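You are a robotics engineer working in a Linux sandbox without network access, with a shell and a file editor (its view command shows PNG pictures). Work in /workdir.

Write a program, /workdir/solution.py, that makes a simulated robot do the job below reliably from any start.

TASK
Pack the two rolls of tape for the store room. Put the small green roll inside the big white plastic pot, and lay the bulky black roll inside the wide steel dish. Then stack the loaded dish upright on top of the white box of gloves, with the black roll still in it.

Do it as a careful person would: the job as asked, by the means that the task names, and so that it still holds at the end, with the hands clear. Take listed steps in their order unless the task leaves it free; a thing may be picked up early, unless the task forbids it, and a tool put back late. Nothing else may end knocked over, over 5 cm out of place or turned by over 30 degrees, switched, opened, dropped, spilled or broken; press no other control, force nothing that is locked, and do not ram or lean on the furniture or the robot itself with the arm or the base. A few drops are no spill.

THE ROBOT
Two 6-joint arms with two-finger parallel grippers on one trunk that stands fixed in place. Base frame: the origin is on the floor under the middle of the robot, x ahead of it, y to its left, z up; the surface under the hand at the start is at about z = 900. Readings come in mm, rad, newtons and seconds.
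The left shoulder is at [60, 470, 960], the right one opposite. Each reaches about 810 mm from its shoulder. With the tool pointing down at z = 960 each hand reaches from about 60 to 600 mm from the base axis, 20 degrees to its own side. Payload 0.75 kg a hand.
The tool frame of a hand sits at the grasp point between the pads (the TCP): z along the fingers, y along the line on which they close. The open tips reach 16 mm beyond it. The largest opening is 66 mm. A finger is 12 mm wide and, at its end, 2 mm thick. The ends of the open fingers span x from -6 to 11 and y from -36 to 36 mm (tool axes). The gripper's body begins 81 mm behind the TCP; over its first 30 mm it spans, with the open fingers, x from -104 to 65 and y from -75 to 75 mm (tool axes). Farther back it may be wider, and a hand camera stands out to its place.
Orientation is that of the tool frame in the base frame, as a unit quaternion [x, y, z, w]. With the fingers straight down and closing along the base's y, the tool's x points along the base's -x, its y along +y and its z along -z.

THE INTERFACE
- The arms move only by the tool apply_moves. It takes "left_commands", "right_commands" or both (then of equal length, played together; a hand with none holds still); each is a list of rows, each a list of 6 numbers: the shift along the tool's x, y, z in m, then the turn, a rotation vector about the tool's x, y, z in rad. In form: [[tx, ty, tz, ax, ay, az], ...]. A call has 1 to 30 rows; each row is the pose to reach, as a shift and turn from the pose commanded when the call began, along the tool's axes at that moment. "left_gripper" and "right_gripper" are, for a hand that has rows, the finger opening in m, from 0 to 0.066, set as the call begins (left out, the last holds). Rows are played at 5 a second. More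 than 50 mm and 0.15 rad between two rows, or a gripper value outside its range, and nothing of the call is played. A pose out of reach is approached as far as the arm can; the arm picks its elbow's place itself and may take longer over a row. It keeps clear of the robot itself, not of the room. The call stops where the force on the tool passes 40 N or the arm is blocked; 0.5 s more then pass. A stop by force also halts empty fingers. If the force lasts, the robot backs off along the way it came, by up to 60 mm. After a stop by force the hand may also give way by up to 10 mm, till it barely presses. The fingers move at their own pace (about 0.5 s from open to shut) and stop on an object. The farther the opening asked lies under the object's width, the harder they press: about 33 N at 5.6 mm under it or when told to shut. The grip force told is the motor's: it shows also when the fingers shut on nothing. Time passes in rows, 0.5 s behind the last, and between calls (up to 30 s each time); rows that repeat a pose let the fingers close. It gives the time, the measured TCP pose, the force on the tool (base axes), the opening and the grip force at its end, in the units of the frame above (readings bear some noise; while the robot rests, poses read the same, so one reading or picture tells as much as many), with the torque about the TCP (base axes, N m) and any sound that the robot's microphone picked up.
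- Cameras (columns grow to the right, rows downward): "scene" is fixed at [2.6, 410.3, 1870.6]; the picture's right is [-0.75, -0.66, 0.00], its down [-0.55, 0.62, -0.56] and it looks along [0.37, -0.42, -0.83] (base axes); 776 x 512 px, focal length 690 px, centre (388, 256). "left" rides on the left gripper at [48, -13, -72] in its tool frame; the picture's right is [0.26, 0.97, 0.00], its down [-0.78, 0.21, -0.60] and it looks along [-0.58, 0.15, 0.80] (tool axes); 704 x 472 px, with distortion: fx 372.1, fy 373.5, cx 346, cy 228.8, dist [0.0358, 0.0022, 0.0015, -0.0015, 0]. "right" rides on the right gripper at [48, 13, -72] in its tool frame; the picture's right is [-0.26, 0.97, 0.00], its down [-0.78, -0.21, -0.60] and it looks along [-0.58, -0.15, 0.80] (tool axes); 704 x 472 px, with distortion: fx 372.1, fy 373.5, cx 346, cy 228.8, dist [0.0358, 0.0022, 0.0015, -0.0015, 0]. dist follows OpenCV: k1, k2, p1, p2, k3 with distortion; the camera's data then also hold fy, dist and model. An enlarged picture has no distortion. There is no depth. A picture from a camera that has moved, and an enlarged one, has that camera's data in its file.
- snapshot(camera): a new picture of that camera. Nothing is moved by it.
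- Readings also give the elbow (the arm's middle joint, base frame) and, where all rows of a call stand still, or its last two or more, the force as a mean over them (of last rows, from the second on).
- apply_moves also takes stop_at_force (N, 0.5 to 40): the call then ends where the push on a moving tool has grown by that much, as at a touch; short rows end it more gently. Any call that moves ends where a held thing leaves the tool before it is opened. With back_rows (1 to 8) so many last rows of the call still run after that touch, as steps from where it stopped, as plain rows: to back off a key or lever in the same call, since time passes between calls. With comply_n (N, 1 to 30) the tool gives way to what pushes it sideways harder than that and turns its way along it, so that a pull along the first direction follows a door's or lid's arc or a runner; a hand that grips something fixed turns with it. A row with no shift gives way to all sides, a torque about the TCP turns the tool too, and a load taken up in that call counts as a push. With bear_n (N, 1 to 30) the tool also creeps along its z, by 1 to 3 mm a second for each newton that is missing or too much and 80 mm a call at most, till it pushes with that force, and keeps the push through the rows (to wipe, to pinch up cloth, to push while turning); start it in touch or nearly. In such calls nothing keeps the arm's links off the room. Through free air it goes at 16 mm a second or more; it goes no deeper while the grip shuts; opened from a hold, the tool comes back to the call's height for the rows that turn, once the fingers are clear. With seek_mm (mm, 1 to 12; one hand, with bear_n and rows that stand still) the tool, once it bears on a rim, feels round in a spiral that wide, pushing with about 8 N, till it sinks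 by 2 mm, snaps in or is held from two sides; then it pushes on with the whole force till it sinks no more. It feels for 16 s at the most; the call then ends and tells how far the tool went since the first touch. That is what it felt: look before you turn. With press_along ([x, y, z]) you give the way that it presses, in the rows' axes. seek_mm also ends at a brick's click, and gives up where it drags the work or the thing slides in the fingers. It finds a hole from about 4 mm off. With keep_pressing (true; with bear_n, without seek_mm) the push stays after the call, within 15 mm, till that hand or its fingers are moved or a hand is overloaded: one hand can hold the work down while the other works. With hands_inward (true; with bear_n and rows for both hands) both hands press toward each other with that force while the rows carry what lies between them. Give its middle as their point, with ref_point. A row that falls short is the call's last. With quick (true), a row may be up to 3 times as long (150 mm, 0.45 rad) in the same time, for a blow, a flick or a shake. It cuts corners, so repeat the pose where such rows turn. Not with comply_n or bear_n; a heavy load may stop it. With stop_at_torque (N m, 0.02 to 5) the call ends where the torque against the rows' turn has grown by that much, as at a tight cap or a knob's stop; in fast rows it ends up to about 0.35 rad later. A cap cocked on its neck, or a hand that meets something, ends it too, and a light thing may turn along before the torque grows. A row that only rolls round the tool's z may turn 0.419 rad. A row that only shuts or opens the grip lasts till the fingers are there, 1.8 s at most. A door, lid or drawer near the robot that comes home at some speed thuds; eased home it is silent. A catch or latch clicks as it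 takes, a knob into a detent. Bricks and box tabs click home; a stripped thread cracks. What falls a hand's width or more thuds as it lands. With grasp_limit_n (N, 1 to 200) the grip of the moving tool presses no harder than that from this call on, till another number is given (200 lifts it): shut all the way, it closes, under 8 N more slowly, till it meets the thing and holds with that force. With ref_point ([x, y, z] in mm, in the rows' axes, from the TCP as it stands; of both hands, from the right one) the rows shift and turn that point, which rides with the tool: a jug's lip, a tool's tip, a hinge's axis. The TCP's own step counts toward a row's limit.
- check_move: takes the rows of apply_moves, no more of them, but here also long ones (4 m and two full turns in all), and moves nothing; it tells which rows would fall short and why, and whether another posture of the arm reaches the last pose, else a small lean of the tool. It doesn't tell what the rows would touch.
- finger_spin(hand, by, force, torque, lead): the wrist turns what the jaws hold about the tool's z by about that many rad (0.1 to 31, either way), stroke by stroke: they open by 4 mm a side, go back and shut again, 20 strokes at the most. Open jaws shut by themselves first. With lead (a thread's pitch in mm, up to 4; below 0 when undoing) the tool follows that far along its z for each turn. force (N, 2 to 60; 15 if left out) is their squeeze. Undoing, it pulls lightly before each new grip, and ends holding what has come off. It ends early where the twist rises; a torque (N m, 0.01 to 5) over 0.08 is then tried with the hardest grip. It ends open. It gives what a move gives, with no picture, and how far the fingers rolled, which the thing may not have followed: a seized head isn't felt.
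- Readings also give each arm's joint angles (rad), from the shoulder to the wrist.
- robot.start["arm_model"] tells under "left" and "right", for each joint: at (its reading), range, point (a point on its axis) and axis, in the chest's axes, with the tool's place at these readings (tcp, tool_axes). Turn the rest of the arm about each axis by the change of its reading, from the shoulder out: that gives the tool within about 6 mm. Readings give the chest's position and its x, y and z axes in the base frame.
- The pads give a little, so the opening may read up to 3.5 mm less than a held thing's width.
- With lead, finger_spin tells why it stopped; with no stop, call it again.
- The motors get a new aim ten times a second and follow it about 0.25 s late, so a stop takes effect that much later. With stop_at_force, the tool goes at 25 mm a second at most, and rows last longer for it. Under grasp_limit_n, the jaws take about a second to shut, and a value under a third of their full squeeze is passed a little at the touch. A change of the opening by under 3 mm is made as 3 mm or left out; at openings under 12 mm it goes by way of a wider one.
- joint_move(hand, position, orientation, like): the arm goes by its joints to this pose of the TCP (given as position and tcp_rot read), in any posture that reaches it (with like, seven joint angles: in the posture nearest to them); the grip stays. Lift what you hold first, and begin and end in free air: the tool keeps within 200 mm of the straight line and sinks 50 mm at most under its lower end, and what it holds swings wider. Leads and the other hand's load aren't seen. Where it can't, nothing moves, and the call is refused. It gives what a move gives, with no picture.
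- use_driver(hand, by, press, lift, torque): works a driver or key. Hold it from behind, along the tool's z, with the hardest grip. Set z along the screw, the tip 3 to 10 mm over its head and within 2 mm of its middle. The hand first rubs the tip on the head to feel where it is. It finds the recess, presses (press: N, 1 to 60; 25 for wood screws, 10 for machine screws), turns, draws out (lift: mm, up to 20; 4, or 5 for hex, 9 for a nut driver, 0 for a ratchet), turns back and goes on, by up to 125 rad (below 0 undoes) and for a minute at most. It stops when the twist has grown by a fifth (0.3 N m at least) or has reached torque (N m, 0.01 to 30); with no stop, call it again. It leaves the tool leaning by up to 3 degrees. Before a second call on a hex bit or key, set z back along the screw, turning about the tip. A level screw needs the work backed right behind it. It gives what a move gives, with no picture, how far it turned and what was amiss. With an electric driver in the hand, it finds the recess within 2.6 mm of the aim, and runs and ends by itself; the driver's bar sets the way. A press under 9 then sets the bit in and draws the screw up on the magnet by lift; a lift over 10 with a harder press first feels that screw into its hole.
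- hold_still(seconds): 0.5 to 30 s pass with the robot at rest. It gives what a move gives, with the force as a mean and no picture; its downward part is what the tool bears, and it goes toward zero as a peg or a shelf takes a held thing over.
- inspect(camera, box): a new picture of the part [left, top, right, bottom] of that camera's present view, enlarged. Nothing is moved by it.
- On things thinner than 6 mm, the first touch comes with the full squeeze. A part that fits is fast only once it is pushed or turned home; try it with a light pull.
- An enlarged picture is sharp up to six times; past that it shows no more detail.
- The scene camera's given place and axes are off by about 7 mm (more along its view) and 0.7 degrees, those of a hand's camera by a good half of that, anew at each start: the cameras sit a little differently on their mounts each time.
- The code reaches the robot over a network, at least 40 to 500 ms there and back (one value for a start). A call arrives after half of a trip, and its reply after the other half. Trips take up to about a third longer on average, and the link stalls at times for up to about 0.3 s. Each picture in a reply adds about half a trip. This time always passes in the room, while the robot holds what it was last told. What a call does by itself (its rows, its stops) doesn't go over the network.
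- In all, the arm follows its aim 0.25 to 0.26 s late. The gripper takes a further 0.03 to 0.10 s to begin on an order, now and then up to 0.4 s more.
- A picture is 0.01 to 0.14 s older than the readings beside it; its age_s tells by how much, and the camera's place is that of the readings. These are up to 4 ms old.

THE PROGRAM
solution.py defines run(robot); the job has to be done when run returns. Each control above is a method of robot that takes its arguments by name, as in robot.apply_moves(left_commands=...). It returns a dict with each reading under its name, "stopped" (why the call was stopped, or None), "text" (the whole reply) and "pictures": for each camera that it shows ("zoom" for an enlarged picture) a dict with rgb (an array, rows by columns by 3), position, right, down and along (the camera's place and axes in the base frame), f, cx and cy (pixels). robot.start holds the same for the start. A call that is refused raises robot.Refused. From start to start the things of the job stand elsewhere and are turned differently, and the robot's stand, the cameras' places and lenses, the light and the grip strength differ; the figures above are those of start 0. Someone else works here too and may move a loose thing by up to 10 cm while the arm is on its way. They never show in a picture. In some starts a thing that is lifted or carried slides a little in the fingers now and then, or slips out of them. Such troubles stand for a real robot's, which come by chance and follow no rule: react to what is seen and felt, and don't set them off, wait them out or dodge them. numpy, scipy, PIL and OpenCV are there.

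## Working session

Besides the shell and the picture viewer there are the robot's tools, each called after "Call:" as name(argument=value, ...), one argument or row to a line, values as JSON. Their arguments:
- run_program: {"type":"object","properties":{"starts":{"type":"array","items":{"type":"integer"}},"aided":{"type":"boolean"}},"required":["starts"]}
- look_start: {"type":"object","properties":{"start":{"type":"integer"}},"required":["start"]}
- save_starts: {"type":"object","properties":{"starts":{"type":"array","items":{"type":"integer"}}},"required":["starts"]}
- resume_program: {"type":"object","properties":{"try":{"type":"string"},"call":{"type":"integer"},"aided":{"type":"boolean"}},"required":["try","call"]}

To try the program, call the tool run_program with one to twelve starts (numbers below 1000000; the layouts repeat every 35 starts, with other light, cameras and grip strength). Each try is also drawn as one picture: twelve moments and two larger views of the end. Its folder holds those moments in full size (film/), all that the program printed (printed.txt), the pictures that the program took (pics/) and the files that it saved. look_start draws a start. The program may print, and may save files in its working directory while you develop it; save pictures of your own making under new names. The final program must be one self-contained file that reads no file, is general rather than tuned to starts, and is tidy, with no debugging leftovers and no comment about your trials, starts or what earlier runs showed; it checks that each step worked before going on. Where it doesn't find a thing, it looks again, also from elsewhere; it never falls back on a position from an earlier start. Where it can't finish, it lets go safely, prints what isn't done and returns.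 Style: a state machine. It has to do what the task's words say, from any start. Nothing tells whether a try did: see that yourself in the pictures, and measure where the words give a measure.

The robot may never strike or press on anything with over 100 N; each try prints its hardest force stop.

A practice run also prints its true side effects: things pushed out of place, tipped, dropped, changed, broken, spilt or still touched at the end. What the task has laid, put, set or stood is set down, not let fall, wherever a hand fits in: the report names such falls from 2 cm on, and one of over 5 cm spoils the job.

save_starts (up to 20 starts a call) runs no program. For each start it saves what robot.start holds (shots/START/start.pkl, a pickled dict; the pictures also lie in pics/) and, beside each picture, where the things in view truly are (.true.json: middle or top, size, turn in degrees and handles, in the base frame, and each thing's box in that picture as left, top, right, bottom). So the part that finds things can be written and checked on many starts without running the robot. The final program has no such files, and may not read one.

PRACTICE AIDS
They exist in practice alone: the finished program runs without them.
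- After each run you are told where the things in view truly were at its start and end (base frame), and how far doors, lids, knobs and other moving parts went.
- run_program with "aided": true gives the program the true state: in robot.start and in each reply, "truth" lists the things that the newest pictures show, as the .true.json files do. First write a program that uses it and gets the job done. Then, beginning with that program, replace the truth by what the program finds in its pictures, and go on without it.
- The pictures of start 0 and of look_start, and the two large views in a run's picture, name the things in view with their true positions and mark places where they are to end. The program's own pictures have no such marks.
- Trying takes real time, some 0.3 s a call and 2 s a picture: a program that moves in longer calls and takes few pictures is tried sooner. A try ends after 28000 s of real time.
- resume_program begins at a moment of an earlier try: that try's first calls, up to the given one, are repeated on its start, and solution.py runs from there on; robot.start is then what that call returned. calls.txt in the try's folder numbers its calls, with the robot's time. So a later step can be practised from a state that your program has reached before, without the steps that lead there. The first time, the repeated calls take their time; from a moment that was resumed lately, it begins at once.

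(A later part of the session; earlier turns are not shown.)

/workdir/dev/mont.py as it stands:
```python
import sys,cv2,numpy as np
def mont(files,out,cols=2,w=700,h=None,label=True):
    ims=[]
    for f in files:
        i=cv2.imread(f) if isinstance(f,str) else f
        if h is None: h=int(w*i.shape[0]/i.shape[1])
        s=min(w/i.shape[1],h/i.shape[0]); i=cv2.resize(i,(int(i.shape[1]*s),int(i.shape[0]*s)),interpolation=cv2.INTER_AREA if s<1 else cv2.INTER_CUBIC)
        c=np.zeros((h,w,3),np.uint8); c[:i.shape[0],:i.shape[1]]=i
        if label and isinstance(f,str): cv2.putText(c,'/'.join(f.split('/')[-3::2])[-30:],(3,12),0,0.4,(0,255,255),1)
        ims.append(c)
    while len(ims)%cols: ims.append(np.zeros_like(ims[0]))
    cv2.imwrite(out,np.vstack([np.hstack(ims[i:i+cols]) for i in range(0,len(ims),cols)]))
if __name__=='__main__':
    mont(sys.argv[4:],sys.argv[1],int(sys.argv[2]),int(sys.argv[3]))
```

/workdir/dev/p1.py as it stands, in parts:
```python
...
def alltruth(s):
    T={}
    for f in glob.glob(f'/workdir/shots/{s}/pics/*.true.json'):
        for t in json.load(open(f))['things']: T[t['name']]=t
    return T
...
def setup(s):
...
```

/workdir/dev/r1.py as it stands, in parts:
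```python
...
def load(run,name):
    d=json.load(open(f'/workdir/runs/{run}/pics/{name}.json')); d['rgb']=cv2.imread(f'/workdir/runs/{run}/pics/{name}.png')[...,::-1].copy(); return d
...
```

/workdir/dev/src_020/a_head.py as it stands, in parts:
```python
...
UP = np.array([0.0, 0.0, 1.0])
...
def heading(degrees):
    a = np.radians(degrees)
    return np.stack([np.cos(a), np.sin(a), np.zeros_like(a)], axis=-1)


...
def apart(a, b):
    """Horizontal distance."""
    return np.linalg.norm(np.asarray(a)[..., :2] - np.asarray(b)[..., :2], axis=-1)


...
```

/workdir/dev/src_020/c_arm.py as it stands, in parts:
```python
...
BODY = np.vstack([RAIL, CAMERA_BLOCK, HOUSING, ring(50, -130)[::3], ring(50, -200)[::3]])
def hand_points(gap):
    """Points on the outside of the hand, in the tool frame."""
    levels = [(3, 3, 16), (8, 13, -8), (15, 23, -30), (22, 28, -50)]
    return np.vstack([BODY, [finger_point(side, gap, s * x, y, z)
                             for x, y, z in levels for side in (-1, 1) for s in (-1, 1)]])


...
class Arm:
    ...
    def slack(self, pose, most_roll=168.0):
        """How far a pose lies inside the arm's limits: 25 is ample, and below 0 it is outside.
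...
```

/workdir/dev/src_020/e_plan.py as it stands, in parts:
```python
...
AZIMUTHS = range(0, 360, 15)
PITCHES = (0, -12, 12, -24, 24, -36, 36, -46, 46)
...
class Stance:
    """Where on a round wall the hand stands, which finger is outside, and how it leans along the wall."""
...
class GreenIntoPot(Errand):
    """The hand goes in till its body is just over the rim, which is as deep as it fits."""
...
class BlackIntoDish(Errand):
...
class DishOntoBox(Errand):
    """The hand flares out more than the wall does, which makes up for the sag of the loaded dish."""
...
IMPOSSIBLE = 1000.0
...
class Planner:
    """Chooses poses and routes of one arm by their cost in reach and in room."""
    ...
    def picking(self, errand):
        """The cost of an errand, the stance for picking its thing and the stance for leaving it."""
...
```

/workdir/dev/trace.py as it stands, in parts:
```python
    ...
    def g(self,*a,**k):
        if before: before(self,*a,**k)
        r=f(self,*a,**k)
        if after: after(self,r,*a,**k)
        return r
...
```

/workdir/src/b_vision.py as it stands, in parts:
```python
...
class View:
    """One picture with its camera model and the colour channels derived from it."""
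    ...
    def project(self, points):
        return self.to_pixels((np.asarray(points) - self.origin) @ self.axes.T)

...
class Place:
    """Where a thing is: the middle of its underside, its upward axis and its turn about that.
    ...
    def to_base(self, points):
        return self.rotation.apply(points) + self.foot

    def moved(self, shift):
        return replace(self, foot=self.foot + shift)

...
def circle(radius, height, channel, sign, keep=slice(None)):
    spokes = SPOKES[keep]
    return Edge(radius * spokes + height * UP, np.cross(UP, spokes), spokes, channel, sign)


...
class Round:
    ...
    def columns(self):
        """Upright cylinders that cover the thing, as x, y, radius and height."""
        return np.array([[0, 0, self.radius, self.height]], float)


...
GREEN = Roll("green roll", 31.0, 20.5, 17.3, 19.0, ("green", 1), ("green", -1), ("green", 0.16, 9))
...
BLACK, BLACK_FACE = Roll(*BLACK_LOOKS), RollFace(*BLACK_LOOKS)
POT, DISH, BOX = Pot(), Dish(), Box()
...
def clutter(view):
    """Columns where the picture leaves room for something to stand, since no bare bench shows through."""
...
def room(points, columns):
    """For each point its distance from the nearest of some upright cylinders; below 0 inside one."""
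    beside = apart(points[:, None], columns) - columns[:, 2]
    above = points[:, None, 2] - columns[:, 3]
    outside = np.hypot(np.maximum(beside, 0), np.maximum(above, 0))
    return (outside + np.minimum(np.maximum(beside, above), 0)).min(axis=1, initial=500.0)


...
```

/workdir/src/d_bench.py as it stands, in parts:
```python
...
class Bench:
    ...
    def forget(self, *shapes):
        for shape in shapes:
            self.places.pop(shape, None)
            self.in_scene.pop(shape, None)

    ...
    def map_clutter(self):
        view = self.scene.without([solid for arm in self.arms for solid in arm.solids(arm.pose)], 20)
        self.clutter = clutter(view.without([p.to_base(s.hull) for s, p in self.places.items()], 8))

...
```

View /workdir/view/a.png

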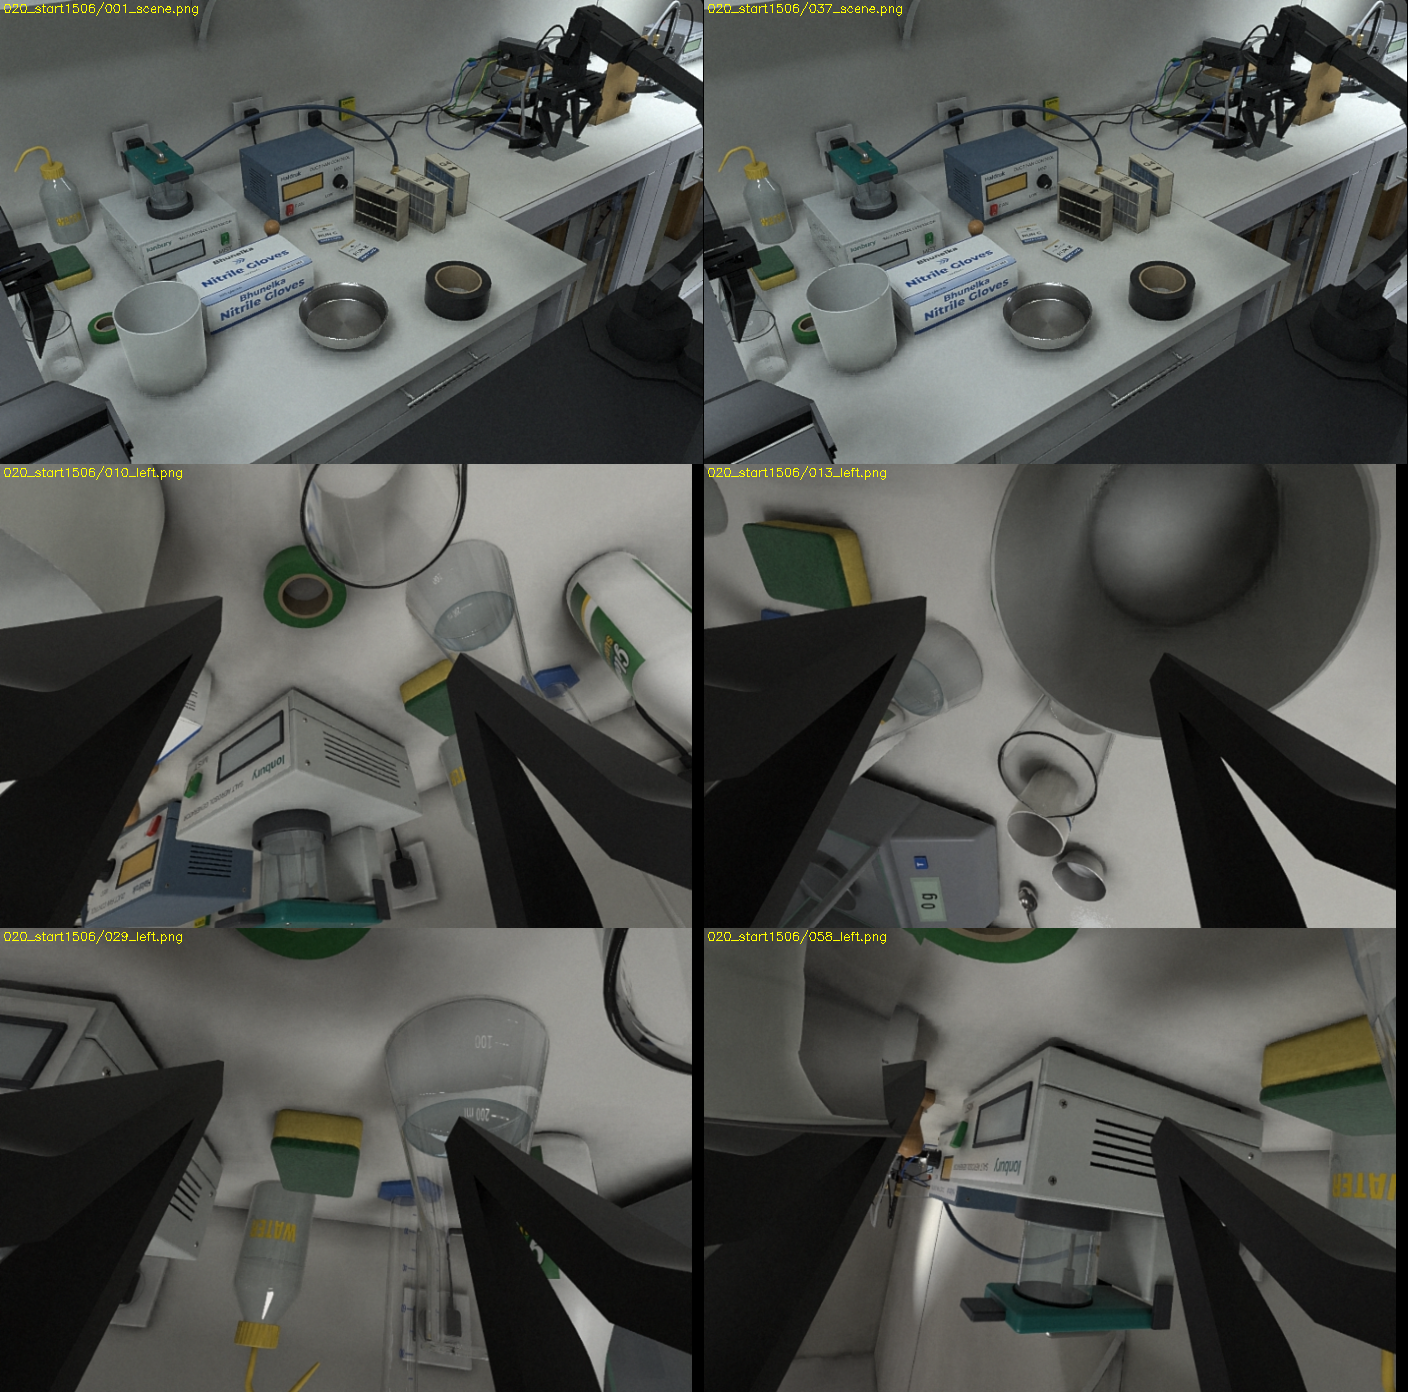

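```bash
cd /workdir; python - <<'E'
import json
d=json.load(open('shots/1/pics/000_scene.true.json')) if __import__('os').path.exists('shots/1/pics/000_scene.true.json') else None
import glob
print(glob.glob('shots/1/**',recursive=True))
for f in glob.glob('shots/1/**/*scene*.true.json',recursive=True):
    d=json.load(open(f))
    for t in (d if isinstance(d,list) else d['things']): print({k:v for k,v in t.items()})
E
cat dev/lib.py dev/p1.py dev/p2.py
```

```text
['shots/1/', 'shots/1/start.pkl', 'shots/1/pics', 'shots/1/pics/000_scene.png', 'shots/1/pics/000_left.json', 'shots/1/pics/000_left.png', 'shots/1/pics/000_scene.json', 'shots/1/pics/000_scene.true.json', 'shots/1/pics/000_right.true.json', 'shots/1/pics/000_right.png', 'shots/1/pics/000_left.true.json', 'shots/1/pics/000_right.json']
{'name': 'insulating tape', 'centre': [596.0, 307.0, 909.0], 'size': [62.0, 62.0, 19.0], 'yaw': 6.0, 'tilt': 0, 'foot_top_z': [900.0, 919.0], 'box': [233, 138, 265, 166]}
{'name': 'waste water pot', 'centre': [446.0, 262.0, 965.0], 'size': [124.0, 121.0, 130.0], 'yaw': -7.0, 'tilt': 0, 'foot_top_z': [900.0, 1030.0], 'box': [210, 164, 287, 248]}
{'name': 'duct tape', 'centre': [297.0, -221.0, 924.0], 'size': [115.0, 115.0, 48.0], 'yaw': -43.0, 'tilt': 0, 'foot_top_z': [900.0, 948.0], 'box': [469, 278, 535, 345]}
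{'name': 'parts dish', 'top': [361.0, -14.0, 914.0], 'size': [94.0, 94.0], 'yaw': 124.0}
{'name': 'steel parts dish', 'centre': [361.0, -14.0, 921.0], 'size': [150.0, 146.0, 42.0], 'yaw': 124.0, 'tilt': 0, 'foot_top_z': [900.0, 942.0], 'box': [354, 230, 433, 306]}
{'name': 'box of nitrile gloves', 'centre': [540.0, 70.0, 933.0], 'size': [215.0, 122.0, 66.0], 'yaw': -90.0, 'tilt': 0, 'foot_top_z': [900.0, 966.0], 'box': [301, 143, 414, 218]}
{'name': 'coarse filter', 'centre': [565.0, -455.0, 950.0], 'size': [36.0, 120.0, 100.0], 'yaw': -99.0, 'tilt': 0, 'foot_top_z': [900.0, 1000.0], 'box': [604, 145, 648, 225]}
{'name': 'beaker', 'centre': [550.0, 400.0, 947.0], 'size': [75.0, 71.0, 95.0], 'yaw': -90.0, 'tilt': 0, 'foot_top_z': [900.0, 995.0], 'box': [168, 133, 219, 186]}
{'name': 'absolute filter', 'centre': [545.0, -360.0, 950.0], 'size': [36.0, 120.0, 100.0], 'yaw': -86.0, 'tilt': 0, 'foot_top_z': [900.0, 1000.0], 'box': [559, 151, 599, 229]}
{'name': 'salt pot', 'centre': [570.0, 510.0, 930.0], 'size': [58.0, 57.0, 60.0], 'yaw': -90.0, 'tilt': 0, 'foot_top_z': [900.0, 960.0], 'box': [126, 132, 165, 171]}
{'name': 'weighing dish', 'centre': [530.0, 615.0, 912.0], 'size': [62.0, 60.0, 23.0], 'yaw': -90.0, 'tilt': 0, 'foot_top_z': [900.0, 923.0], 'box': [77, 154, 108, 182]}
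{'name': 'clogged filter', 'centre': [570.0, -270.0, 950.0], 'size': [36.0, 120.0, 100.0], 'yaw': -77.0, 'tilt': 0, 'foot_top_z': [900.0, 1000.0], 'box': [511, 136, 554, 215]}
{'name': 'flask of salt water', 'centre': [690.0, 390.0, 972.0], 'size': [84.0, 84.0, 145.0], 'yaw': -90.0, 'tilt': 0, 'foot_top_z': [900.0, 1045.0], 'box': [188, 64, 238, 131]}
{'name': 'memory card', 'centre': [530.0, -180.0, 902.0], 'size': [54.0, 64.0, 5.0], 'yaw': -78.0, 'tilt': 0, 'foot_top_z': [900.0, 905.0], 'box': [466, 185, 498, 218]}
import pickle,json,sys,glob,time
sys.path.insert(0,'/workdir/dev')
exec(''.join(open(f).read() for f in sorted(glob.glob('/workdir/src/[ab]_*.py'))))
from mont import mont
np.set_printoptions(suppress=True,precision=1,linewidth=200)
NAMES=dict(green='insulating tape',pot='waste water pot',black='duct tape',dish='steel parts dish',box='box of nitrile gloves')
SH=dict(green=GREEN,pot=POT,black=BLACK,dish=DISH,box=BOX)
def truth(things):
    T={t['name']:t for t in things}
    return {k:Place(np.array([*T[v]['centre'][:2],T[v]['foot_top_z'][0]]),UP,T[v]['yaw'] if k=='box' else 0) for k,v in NAMES.items() if v in T}
def draw(view,items,im=None):
    if im is None:
        im=np.ascontiguousarray((255*(view.rgb[...,::-1]/255)**0.8).astype(np.uint8)); im[view.usable<.5,0]+=40
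    for sh,pl,col in items:
        if pl is None: continue
        for e in visible_edges(view,sh,pl):
            for u in view.project(pl.rotation.apply(e.points)+pl.foot):
                if abs(u).max()<3000: cv2.circle(im,(int(u[0]*16+8)-8,int(u[1]*16+8)-8),12,col,-1,cv2.LINE_AA,4)
        u=view.project(pl.at(sh.height))
        if abs(u).max()<3000: cv2.putText(im,'%.2f'%pl.quality,(int(u[0])-15,int(u[1])),0,0.5,(0,255,255),1)
    return im
import pickle,json,sys,glob,time
exec(''.join(open(f).read() for f in sorted(glob.glob('/workdir/src/[a-e]_*.py'))))
np.set_printoptions(suppress=True,precision=0,linewidth=200)
NAMES={GREEN:'insulating tape',POT:'waste water pot',BLACK:'duct tape',DISH:'steel parts dish',BOX:'box of nitrile gloves'}
def alltruth(s):
    T={}
    for f in glob.glob(f'/workdir/shots/{s}/pics/*.true.json'):
        for t in json.load(open(f))['things']: T[t['name']]=t
    return T
def cols(T):
    C=[]
    for n,t in T.items():
        if n in NAMES.values() or 'foot_top_z' not in t: continue
        sx,sy=t['size'][:2];r=min(sx,sy)/2;R=yaw(t['yaw'])
        for a in np.linspace(-1,1,5):
            p=R.apply([a*(sx/2-r),a*(sy/2-r),0])+t['centre']; C.append([p[0],p[1],r,t['foot_top_z'][1]])
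    return np.array(C)
class Rb: pass
def setup(s):
    rb=Rb();rb.start=pickle.load(open(f'/workdir/shots/{s}/start.pkl','rb'));link=Link(rb);arms=[Arm(link,n) for n in('left','right')]
    b=Bench(link,arms);T=alltruth(s)
    if 'insulating tape' not in T: return None
    b.places={k:Place(np.array([*T[v]['centre'][:2],900.]),UP,T[v]['yaw'] if k is BOX else 0) for k,v in NAMES.items()}
    true=dict(b.places)
    f=locate(b.scene,BOX,true[BOX],44,3,.5);b.shift=(true[BOX].foot-f.foot)*[1,1,0];b.scene.origin+=b.shift
    b.map_clutter()
    return link,arms,b,cols(T)
if __name__=='__main__':
  for s in [int(a) for a in sys.argv[1:]]:
    r=setup(s)
    if r is None: print(s,'no green');continue
    link,arms,b,C=r;out=[];t=time.process_time()
    for e in (GreenIntoPot(),BlackIntoDish(),DishOntoBox()):
        opts=[(*Planner(b,a).picking(e),a) for a in arms];c,st,st2,a=min(opts,key=lambda o:o[0]);pl=Planner(b,a)
        place=b.places[e.thing];low=e.grip.pose(place,st);hov=e.grip.pose(place,st,e.grip.depth+30)
        load=low.to_tool(place.to_base(e.thing.hull));tg=b.places[e.target]
        goal=e.pose(a,tg,st2,e.hover);fin=e.pose(a,tg,st2,0)
        K=b.columns(without=(BLACK,DISH) if e.thing is DISH else (e.thing,))
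        pts=np.vstack([low.to_base(hand_points(e.grip.entry_gap)),hov.to_base(hand_points(66))])
        vp=pl.viewpoints(e.thing,low.rotation)[0];vt=pl.viewpoints(e.target,fin.rotation)[0]
        start=low.moved(UP*30);keep=dict(link.readings)
        link.readings={**keep,a.name+'_position':start.position,a.name+'_tcp_rot':start.rotation.as_quat()}
        b.forget(e.thing); 
        if e.thing is DISH: b.forget(BLACK)
        try:
            w=pl.route(e,goal,load);ps=[p for u,v in zip([start]+w,w) for p in a.line(u,v,15,7,e.may_lean)];P=np.vstack([hand_points(10),load])
            rt='r%d n%d z%d k%d c%d s%d'%(a.roll(fin)-a.roll(low),len(ps),max(p.position[2] for p in ps),min(room(p.to_base(P),b.columns()).min() for p in ps),min(room(p.to_base(P),C).min() for p in ps),min(a.slack(p) for p in ps))
        except Trouble as x: rt='NOROUTE'
        link.readings=keep
        if e.thing is BLACK: b.places[BLACK]=tg.moved(UP*14)
        out.append('%s %3d p%d k%d c%d s%d/%d %s'%(a.name[0],c,st.pitch,min(room(pts,K).min(),99),min(room(pts,C).min(),99),min(a.slack(low),a.slack(hov)),min(a.slack(goal),a.slack(fin)),rt))
    print('%2d'%s,' | '.join(out),'%.0fs'%(time.process_time()-t),flush=True)
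# planner under random moves of one thing
import sys; sys.argv,args=sys.argv[:1],sys.argv[1:]
exec(open('/workdir/dev/p1.py').read().split("if __name__")[0])
rng=np.random.default_rng(int(args[0]))
for s in map(int,args[1:]):
  r=setup(s)
  if r is None: continue
  link,arms,b,C=r; true=dict(b.places)
  for trial in range(3):
    b.places=dict(true); sh=[GREEN,POT,BLACK,DISH,DISH,BOX][rng.integers(6)]
    for _ in range(50):
        d=rng.uniform(55,100)*heading(rng.uniform(0,360)); p=true[sh].moved(d)
        pts=p.to_base(sh.hull); pts[:,2]=905
        if room(pts,np.vstack([b.columns(without=(sh,)),C])).min()>8 and pts[:,0].min()>245: break
    else: continue
    b.places[sh]=p
    for e in (GreenIntoPot(),BlackIntoDish(),DishOntoBox()):
        place=b.places[e.thing];tg=b.places[e.target]
        if sh in (e.thing,e.target):
            opts=[(*Planner(b,a).picking(e),a) for a in arms];c,st,st2,a=min(opts,key=lambda o:o[0]);pl=Planner(b,a)
            low=e.grip.pose(place,st);load=low.to_tool(place.to_base(e.thing.hull));goal=e.pose(a,tg,st2,e.hover)
            start=low.moved(UP*30);keep=dict(link.readings)
            link.readings={**keep,a.name+'_position':start.position,a.name+'_tcp_rot':start.rotation.as_quat()}
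            b.forget(e.thing)
            if e.thing is DISH: b.forget(BLACK)
            try:
                w=pl.route(e,goal,load);ps=[p for u,v in zip([start]+w,w) for p in a.line(u,v,15,7,e.may_lean)];P=np.vstack([hand_points(10),load])
                k=min(room(p.to_base(P),b.columns()).min() for p in ps);sl=min(a.slack(p) for p in ps)
                rt='n%d k%d s%d'%(len(ps),k,sl);bad=k<10 or sl<8
            except Trouble as x: rt='NOROUTE';bad=True
            link.readings=keep
            if bad or c>80: print(s,sh.name,d,e.thing.name,place.foot,tg.foot,a.name,int(c),st,st2.azimuth,rt,flush=True)
        b.forget(e.thing)
        if e.thing is BLACK: b.places[BLACK]=tg.moved(UP*14)
print('end')
```

```bash
cd /workdir; cat > dev/q1.py <<'E'
import sys; sys.argv,args=sys.argv[:1],sys.argv[1:]
exec(open('/workdir/dev/p1.py').read().split("if __name__")[0])
from PIL import Image
def pic(run,name):
    d=json.load(open(f'/workdir/runs/{run}/pics/{name}.json')); d['rgb']=np.array(Image.open(f'/workdir/runs/{run}/pics/{name}.png').convert('RGB')); return d
link,arms,b,C=setup(1)
p=pic('020_start1506','037_scene'); print({k:v for k,v in p.items() if k!='rgb'})
b.scene=View(p); b.scene.origin+=(-13,-2.4,0)
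b.places[POT]=Place(np.array([503.,257,900]),UP)
b.map_clutter()
near=b.clutter[apart(b.clutter,b.places[GREEN].foot)<220]
im=np.zeros((600,600,3),np.uint8)
def px(p): return (int(300-(p[1]-307)*1.3),int(300-(p[0]-596)*1.3))
for c in near: cv2.circle(im,px(c),9,(0,int((c[3]-900)*1.9),0),-1)
for c in np.vstack([C,b.columns()]): cv2.circle(im,px(c),int(c[2]*1.3),(255,255,255),1)
e=GreenIntoPot(); pl=Planner(b,arms[0]); c,st,st2=pl.picking(e); print(c,st,st2)
place=b.places[GREEN]
for off in (0,13,27,43):
    pose=e.grip.pose(place,st,off); P=pose.to_base(hand_points(38)); print(off,pose.position,'true clutter',room(P,C).min(),'known',room(P,b.columns(without=(GREEN,))).min(),P[room(P,C).argmin()],arms[0].slack(pose))
pose=e.grip.pose(place,st,0)
for q in pose.to_base(BODY): cv2.circle(im,px(q),3,(0,int(np.clip((q[2]-900)*1.5,0,255)),255),-1)
cv2.imwrite('view/a.png',im)
K=np.vstack([C,b.columns(without=(GREEN,))]);res=[]
for pitch,side,az in product(PITCHES,(1,-1),AZIMUTHS):
    s=Stance(az,side,pitch);ps=[e.grip.pose(place,s,o) for o in (0,20,43,80)]
    res.append((min(room(p.to_base(hand_points(38)),K).min() for p in ps),min(arms[0].slack(p) for p in ps[:3]),s))
for r in sorted([r for r in res if r[1]>0],key=lambda r:-r[0])[:12]: print('%.0f %.0f'%r[:2],r[2])
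E
python dev/q1.py
```

```text
{'position': [-286.9, 473.4, 1601.3], 'right': [-0.6093, -0.7929, 0.0], 'down': [-0.4166, 0.3202, -0.8508], 'along': [0.6747, -0.5184, -0.5254], 'f': 682.9, 'cx': 388.0, 'cy': 256.0, 'age_s': 0.054}
46.29405686210869 Stance(azimuth=15, side=1, pitch=-46) Stance(azimuth=315, side=1, pitch=7)
0 [618. 318. 922.] true clutter -23.73302785241542 known 23.04484390950475 [681. 374. 987.] 22.811977134797345
13 [618. 318. 935.] true clutter -23.73302785241542 known 23.04484390950475 [ 681.  374. 1000.] 21.898755009813048
27 [618. 318. 949.] true clutter -23.73302785241542 known 23.04484390950475 [ 681.  374. 1014.] 20.796899551652853
43 [618. 318. 965.] true clutter -22.07308624526465 known 23.04484390950475 [ 673.  401. 1001.] 19.39001106415556
-5 1 Stance(azimuth=90, side=1, pitch=0)
-7 4 Stance(azimuth=150, side=-1, pitch=-12)
-10 3 Stance(azimuth=90, side=-1, pitch=0)
-10 0 Stance(azimuth=135, side=-1, pitch=-12)
-11 36 Stance(azimuth=195, side=1, pitch=46)
-11 35 Stance(azimuth=195, side=-1, pitch=-46)
-12 15 Stance(azimuth=90, side=1, pitch=-12)
-13 45 Stance(azimuth=45, side=-1, pitch=46)
-13 29 Stance(azimuth=195, side=-1, pitch=-36)
-13 23 Stance(azimuth=180, side=1, pitch=46)
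-13 30 Stance(azimuth=195, side=1, pitch=36)
-13 14 Stance(azimuth=75, side=1, pitch=-12)
```

View /workdir/view/a.png

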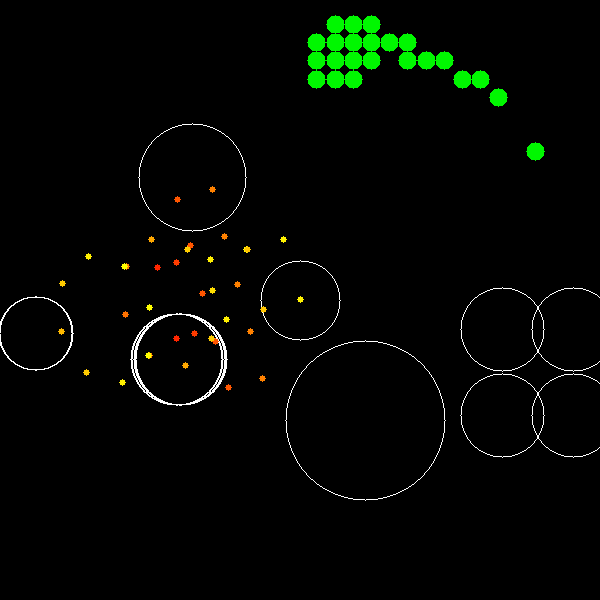

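```bash
cd /workdir; cat > dev/q2.py <<'E'
# true clearance of planned picks under random moves of one thing
import sys; sys.argv,args=sys.argv[:1],sys.argv[1:]
exec(open('/workdir/dev/p1.py').read().split("if __name__")[0])
rng=np.random.default_rng(int(args[0]))
for s in map(int,args[1:]):
  r=setup(s)
  if r is None: print(s,'no green');continue
  link,arms,b,C=r; true=dict(b.places)
  for sh in (None,GREEN,GREEN,POT,POT,POT,BLACK,BLACK,DISH,DISH):
    b.places=dict(true); d=np.zeros(3)
    if sh:
      for _ in range(50):
        d=rng.uniform(50,95)*heading(rng.uniform(0,360)); p=true[sh].moved(d)
        pts=p.to_base(sh.hull); pts[:,2]=905
        if room(pts,np.vstack([b.columns(without=(sh,)),C,b.clutter])).min()>8 and pts[:,0].min()>245: break
      else: continue
      b.places[sh]=p
    for e in (GreenIntoPot(),BlackIntoDish(),DishOntoBox()):
        place=b.places[e.thing];tg=b.places[e.target]
        if sh is None or sh in (e.thing,e.target):
            opts=[(*Planner(b,a).picking(e),a) for a in arms];c,st,st2,a=min(opts,key=lambda o:o[0])
            if c>IMPOSSIBLE: print(s,sh and sh.name,d,e.thing.name,'IMPOSSIBLE',flush=True)
            else:
              P=np.vstack([e.grip.pose(place,st,o).to_base(hand_points(e.grip.entry_gap if o<40 else 66)) for o in (0,20,e.grip.depth+30,e.grip.depth+70)])
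              Q=e.pose(a,tg,st2,0).to_base(hand_points(e.grip.release_gap))
              K=b.columns(without=(BLACK,DISH) if e.thing is DISH else (e.thing,))
              print(s,sh and sh.name,d,e.thing.name,'cost %d pitch %d known %d true %d place %d'%(c,st.pitch,min(room(P,K).min(),99),min(room(P,C).min(),99),min(room(Q,C).min(),99)),flush=True)
        b.forget(e.thing)
        if e.thing is BLACK: b.places[BLACK]=tg.moved(UP*14)
E
(python dev/q2.py 1 $(seq 0 2 34) > /tmp/q2a.txt 2>&1 &) ; timeout 570 python dev/q2.py 2 $(seq 1 2 33) > /tmp/q2b.txt 2>&1; wc -l /tmp/q2?.txt; cat /tmp/q2?.txt | awk '/IMPOSS|no green/ || $(NF-2)<8 || $NF<8'
```

```text
  228 /tmp/q2a.txt
  238 /tmp/q2b.txt
  466 total
0 green roll [-73.  47.   0.] green roll cost 3 pitch -12 known 70 true -5 place 99
8 green roll [-27.  68.   0.] green roll cost 3 pitch 12 known 35 true 6 place 99
22 pot [51. 56.  0.] green roll cost 13 pitch -24 known 20 true -10 place 99
24 green roll [ 61. -15.   0.] green roll cost 37 pitch -36 known 26 true 6 place 99
1 None [0. 0. 0.] green roll cost 81 pitch -12 known 13 true 6 place 76
1 green roll [-34. -52.   0.] green roll cost 123 pitch -46 known 12 true -8 place 83
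1 pot [-34. -61.   0.] green roll cost 19 pitch -24 known 33 true 4 place 99
1 pot [-46. -51.   0.] green roll cost 19 pitch -24 known 33 true 4 place 99
1 pot [-65.  -5.   0.] green roll cost 18 pitch -24 known 33 true 4 place 99
13 pot [29. 53.  0.] green roll cost 64 pitch -24 known 35 true -12 place 99
15 None [0. 0. 0.] green roll cost 0 pitch 0 known 69 true 1 place 99
15 pot [69. 40.  0.] green roll cost 2 pitch 12 known 33 true -5 place 99
23 green roll [-73.  54.   0.] green roll cost 30 pitch -12 known 27 true 2 place 99
23 pot [58. -5.  0.] green roll cost 66 pitch -36 known 19 true 2 place 99
25 green roll [-71.  34.   0.] green roll cost 5 pitch -12 known 36 true -5 place 99
25 green roll [ 8. 54.  0.] green roll cost 14 pitch 24 known 37 true 6 place 99
```

```bash
cd /workdir; cat > dev/q3.py <<'E'
import sys; sys.argv,args=sys.argv[:1],sys.argv[1:]
exec(open('/workdir/dev/p1.py').read().split("if __name__")[0])
ims=[]
for s in map(int,args):
    link,arms,b,C=setup(s); g=b.places[GREEN].foot
    im=np.zeros((400,400,3),np.uint8)
    def px(p): return (int(200-(p[1]-g[1])*.9),int(200-(p[0]-g[0])*.9))
    for c in b.clutter: cv2.circle(im,px(c),6,(0,int((c[3]-900)*1.9),0),-1)
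    for c in np.vstack([C,b.columns()]): cv2.circle(im,px(c),int(c[2]*.9),(255,255,255),1)
    for n,t in alltruth(s).items():
        if 'foot_top_z' in t: cv2.putText(im,n[:8]+' %d'%(t['foot_top_z'][1]-900),(px(t['centre'])[0]-35,px(t['centre'])[1]),0,.4,(0,255,255),1)
    u=b.scene.project(g).astype(int); sc=np.pad(b.scene.rgb[...,::-1].astype(np.uint8),((200,200),(200,200),(0,0)))[u[1]+80:u[1]+280,u[0]+100:u[0]+300]
    cv2.putText(im,str(s),(5,20),0,.7,(255,255,0),2)
    ims.append(np.hstack([im,cv2.resize(sc,(400,400),interpolation=cv2.INTER_CUBIC)]))
cv2.imwrite('view/a.png',np.vstack([np.hstack(ims[i:i+2]) for i in range(0,len(ims),2)]))
E
python dev/q3.py 0 22 13 15 25 23
```

```text
(no output)
```

View /workdir/view/a.png

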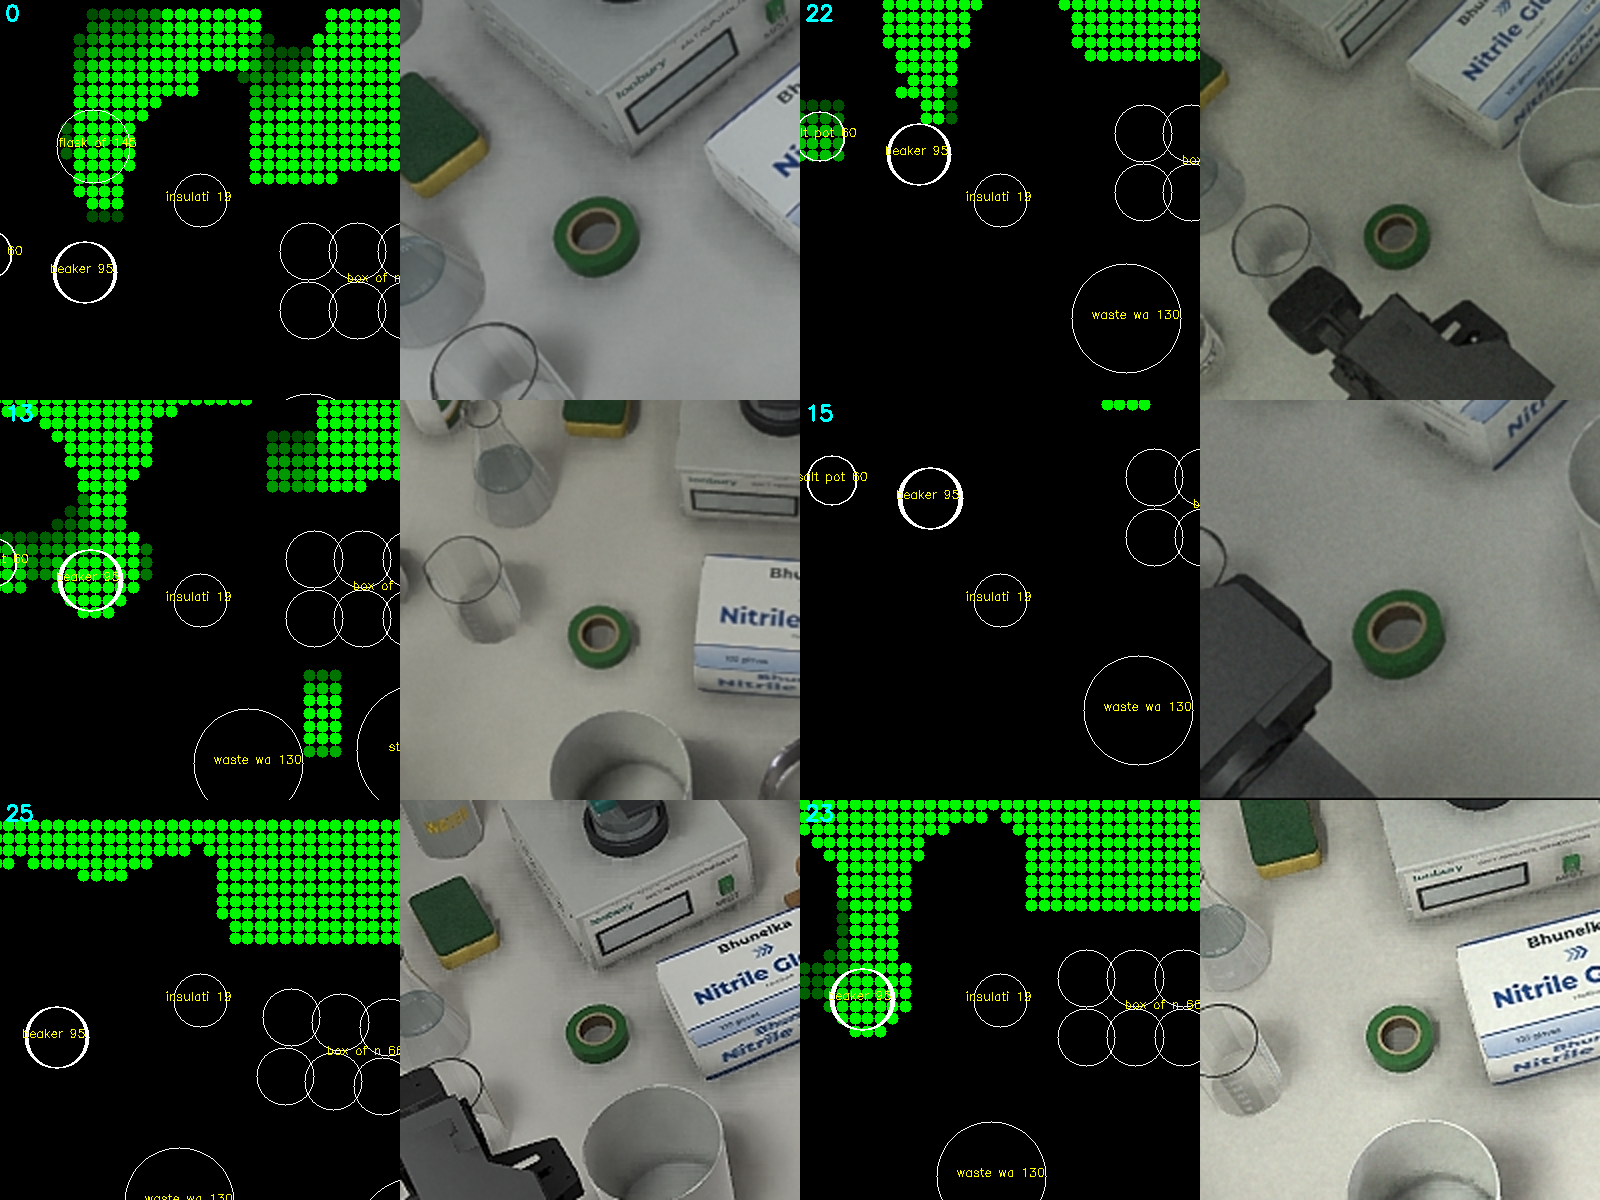

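```bash
cd /workdir; cat > dev/q4.py <<'E'
exec(open('/workdir/dev/lib.py').read())
ims=[]
for s in range(35):
    st=pickle.load(open(f'/workdir/shots/{s}/start.pkl','rb'))
    row=[]
    for cam in ('scene','left','right'):
        T={t['name']:t for t in json.load(open(f'/workdir/shots/{s}/pics/000_{cam}.true.json'))['things']}
        if 'beaker' in T:
            t=T['beaker']; row.append((cam,t['centre'][:2],t['size']))
            l,tp,r,b=t['box']; c=((l+r)//2,(tp+b)//2); h=max(r-l,b-tp)*2//3+4
            im=np.pad(st['pictures'][cam]['rgb'][...,::-1],((300,300),(300,300),(0,0)))[c[1]+300-h:c[1]+300+h,c[0]+300-h:c[0]+300+h]
            im=cv2.resize(np.ascontiguousarray(im),(150,150),interpolation=cv2.INTER_CUBIC); cv2.putText(im,'%d%s'%(s,cam[0]),(2,12),0,.45,(0,255,255),1); ims.append(im)
    print(s,row[:1],[r[0] for r in row])
ims+=[ims[0]*0]*(-len(ims)%10)
cv2.imwrite('view/a.png',np.vstack([np.hstack(ims[i:i+10]) for i in range(0,len(ims),10)]))
E
python dev/q4.py
```

```text
Traceback (most recent call last):
  File "/workdir/dev/q4.py", line 10, in <module>
    l,tp,r,b=t['box']; c=((l+r)//2,(tp+b)//2); h=max(r-l,b-tp)*2//3+4
             ~^^^^^^^
KeyError: 'box'
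```

View /workdir/view/a.png

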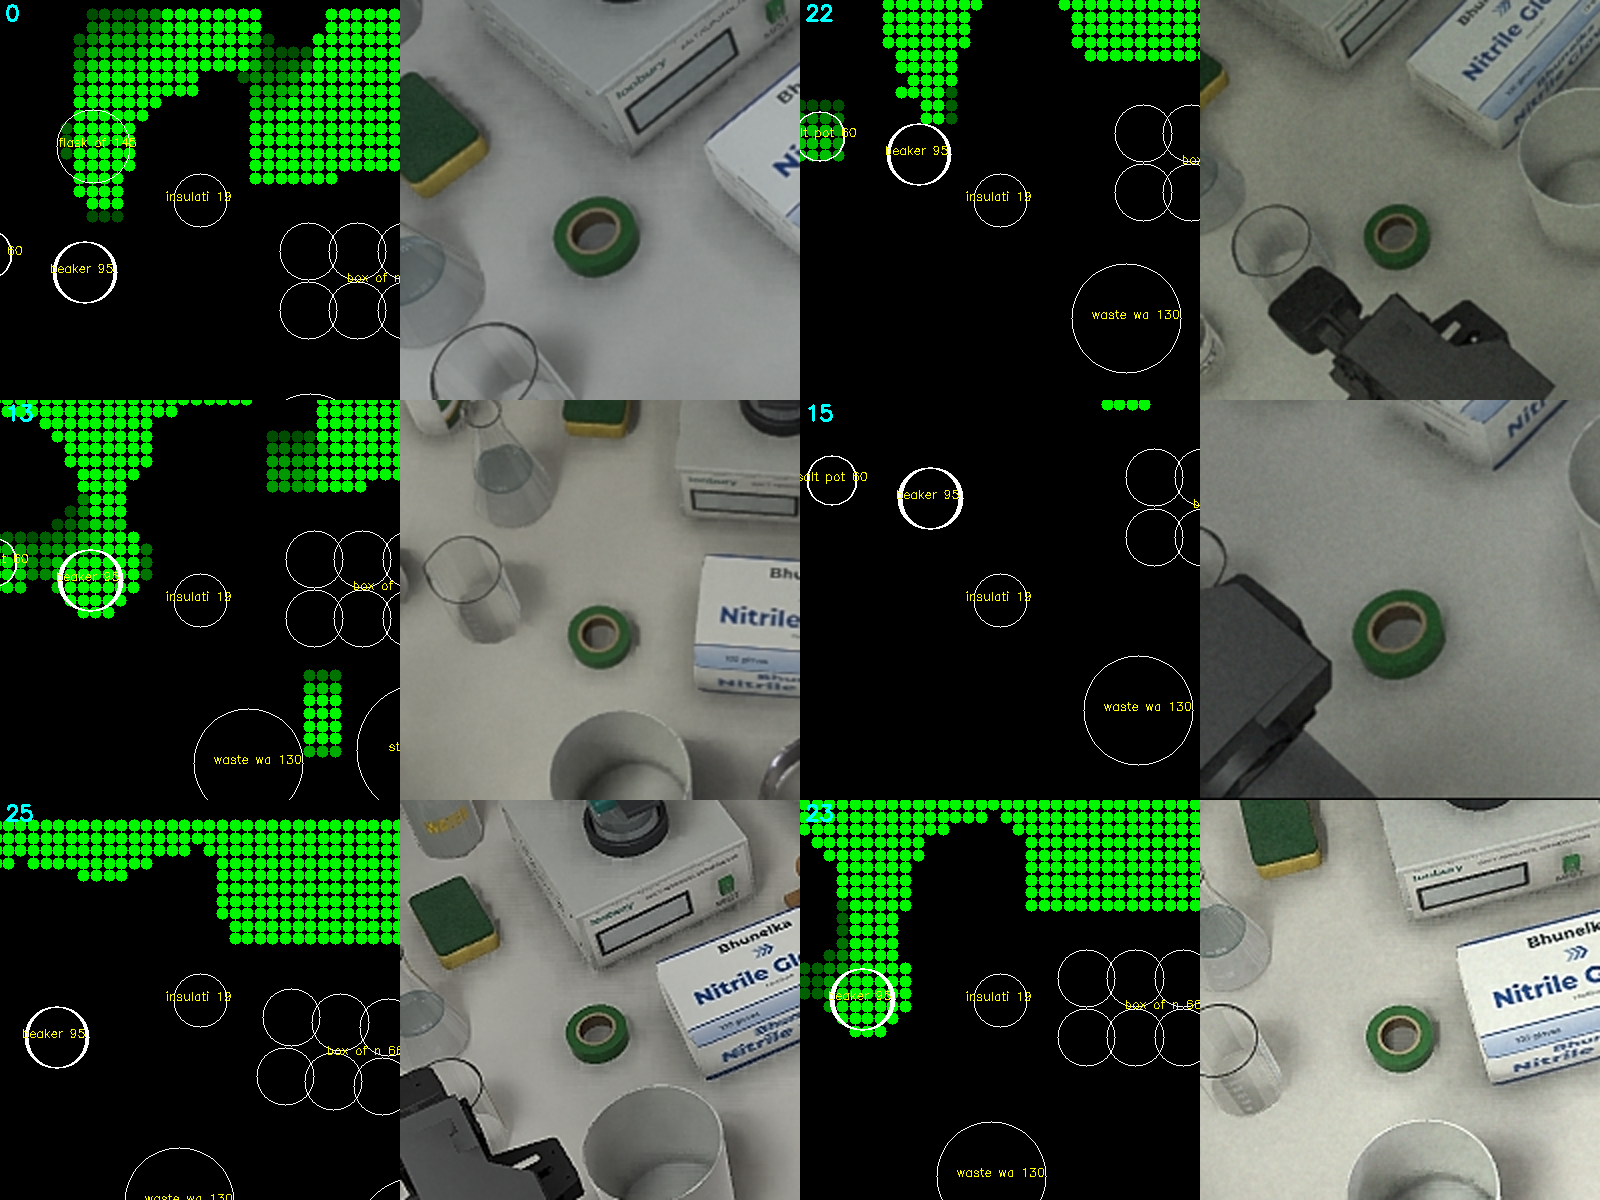

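```bash
cd /workdir; sed -i "s/if 'beaker' in T:/if 'box' in T.get('beaker',{}):/" dev/q4.py; python dev/q4.py | cut -c1-90
```

```text
0 [('scene', [550.0, 400.0], [75.0, 71.0, 95.0])] ['scene', 'left']
1 [('scene', [550.0, 400.0], [75.0, 71.0, 95.0])] ['scene', 'left']
2 [('scene', [550.0, 400.0], [75.0, 71.0, 95.0])] ['scene', 'left']
3 [('scene', [550.0, 400.0], [75.0, 71.0, 95.0])] ['scene', 'left']
4 [('scene', [550.0, 300.0], [75.0, 71.0, 95.0])] ['scene']
5 [('scene', [550.0, 300.0], [75.0, 71.0, 95.0])] ['scene', 'left']
6 [('scene', [550.0, 350.0], [75.0, 71.0, 95.0])] ['scene', 'left']
7 [('scene', [550.0, 400.0], [75.0, 71.0, 95.0])] ['scene', 'left']
8 [('scene', [650.0, 400.0], [75.0, 71.0, 95.0])] ['scene', 'left']
9 [('scene', [600.0, 350.0], [75.0, 71.0, 95.0])] ['scene', 'left']
10 [('scene', [550.0, 300.0], [75.0, 71.0, 95.0])] ['scene', 'left']
11 [('scene', [550.0, 350.0], [75.0, 71.0, 95.0])] ['scene', 'left']
12 [('scene', [600.0, 350.0], [75.0, 71.0, 95.0])] ['scene', 'left']
13 [('scene', [550.0, 300.0], [75.0, 71.0, 95.0])] ['scene', 'left']
14 [('scene', [550.0, 400.0], [75.0, 71.0, 95.0])] ['scene', 'left']
15 [('scene', [550.0, 350.0], [75.0, 71.0, 95.0])] ['scene', 'left']
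16 [('scene', [600.0, 350.0], [75.0, 71.0, 95.0])] ['scene', 'left']
17 [] []
18 [('scene', [600.0, 350.0], [75.0, 71.0, 95.0])] ['scene', 'left']
19 [('scene', [550.0, 300.0], [75.0, 71.0, 95.0])] ['scene']
20 [('scene', [550.0, 350.0], [75.0, 71.0, 95.0])] ['scene', 'left']
21 [('scene', [600.0, 350.0], [75.0, 71.0, 95.0])] ['scene', 'left']
22 [('scene', [600.0, 400.0], [75.0, 71.0, 95.0])] ['scene', 'left']
23 [('scene', [550.0, 300.0], [75.0, 71.0, 95.0])] ['scene']
24 [('scene', [600.0, 350.0], [75.0, 71.0, 95.0])] ['scene', 'left']
25 [('scene', [600.0, 450.0], [75.0, 71.0, 95.0])] ['scene', 'left']
26 [('scene', [550.0, 200.0], [75.0, 71.0, 95.0])] ['scene', 'left']
27 [('scene', [550.0, 300.0], [75.0, 71.0, 95.0])] ['scene']
28 [('scene', [600.0, 350.0], [75.0, 71.0, 95.0])] ['scene', 'left']
29 [('scene', [600.0, 400.0], [75.0, 71.0, 95.0])] ['scene', 'left']
30 [] []
31 [('scene', [550.0, 400.0], [75.0, 71.0, 95.0])] ['scene', 'left']
32 [('scene', [650.0, 300.0], [75.0, 71.0, 95.0])] ['scene', 'left']
33 [('scene', [600.0, 400.0], [75.0, 71.0, 95.0])] ['scene', 'left']
34 [('scene', [550.0, 450.0], [75.0, 71.0, 95.0])] ['scene', 'left']
```

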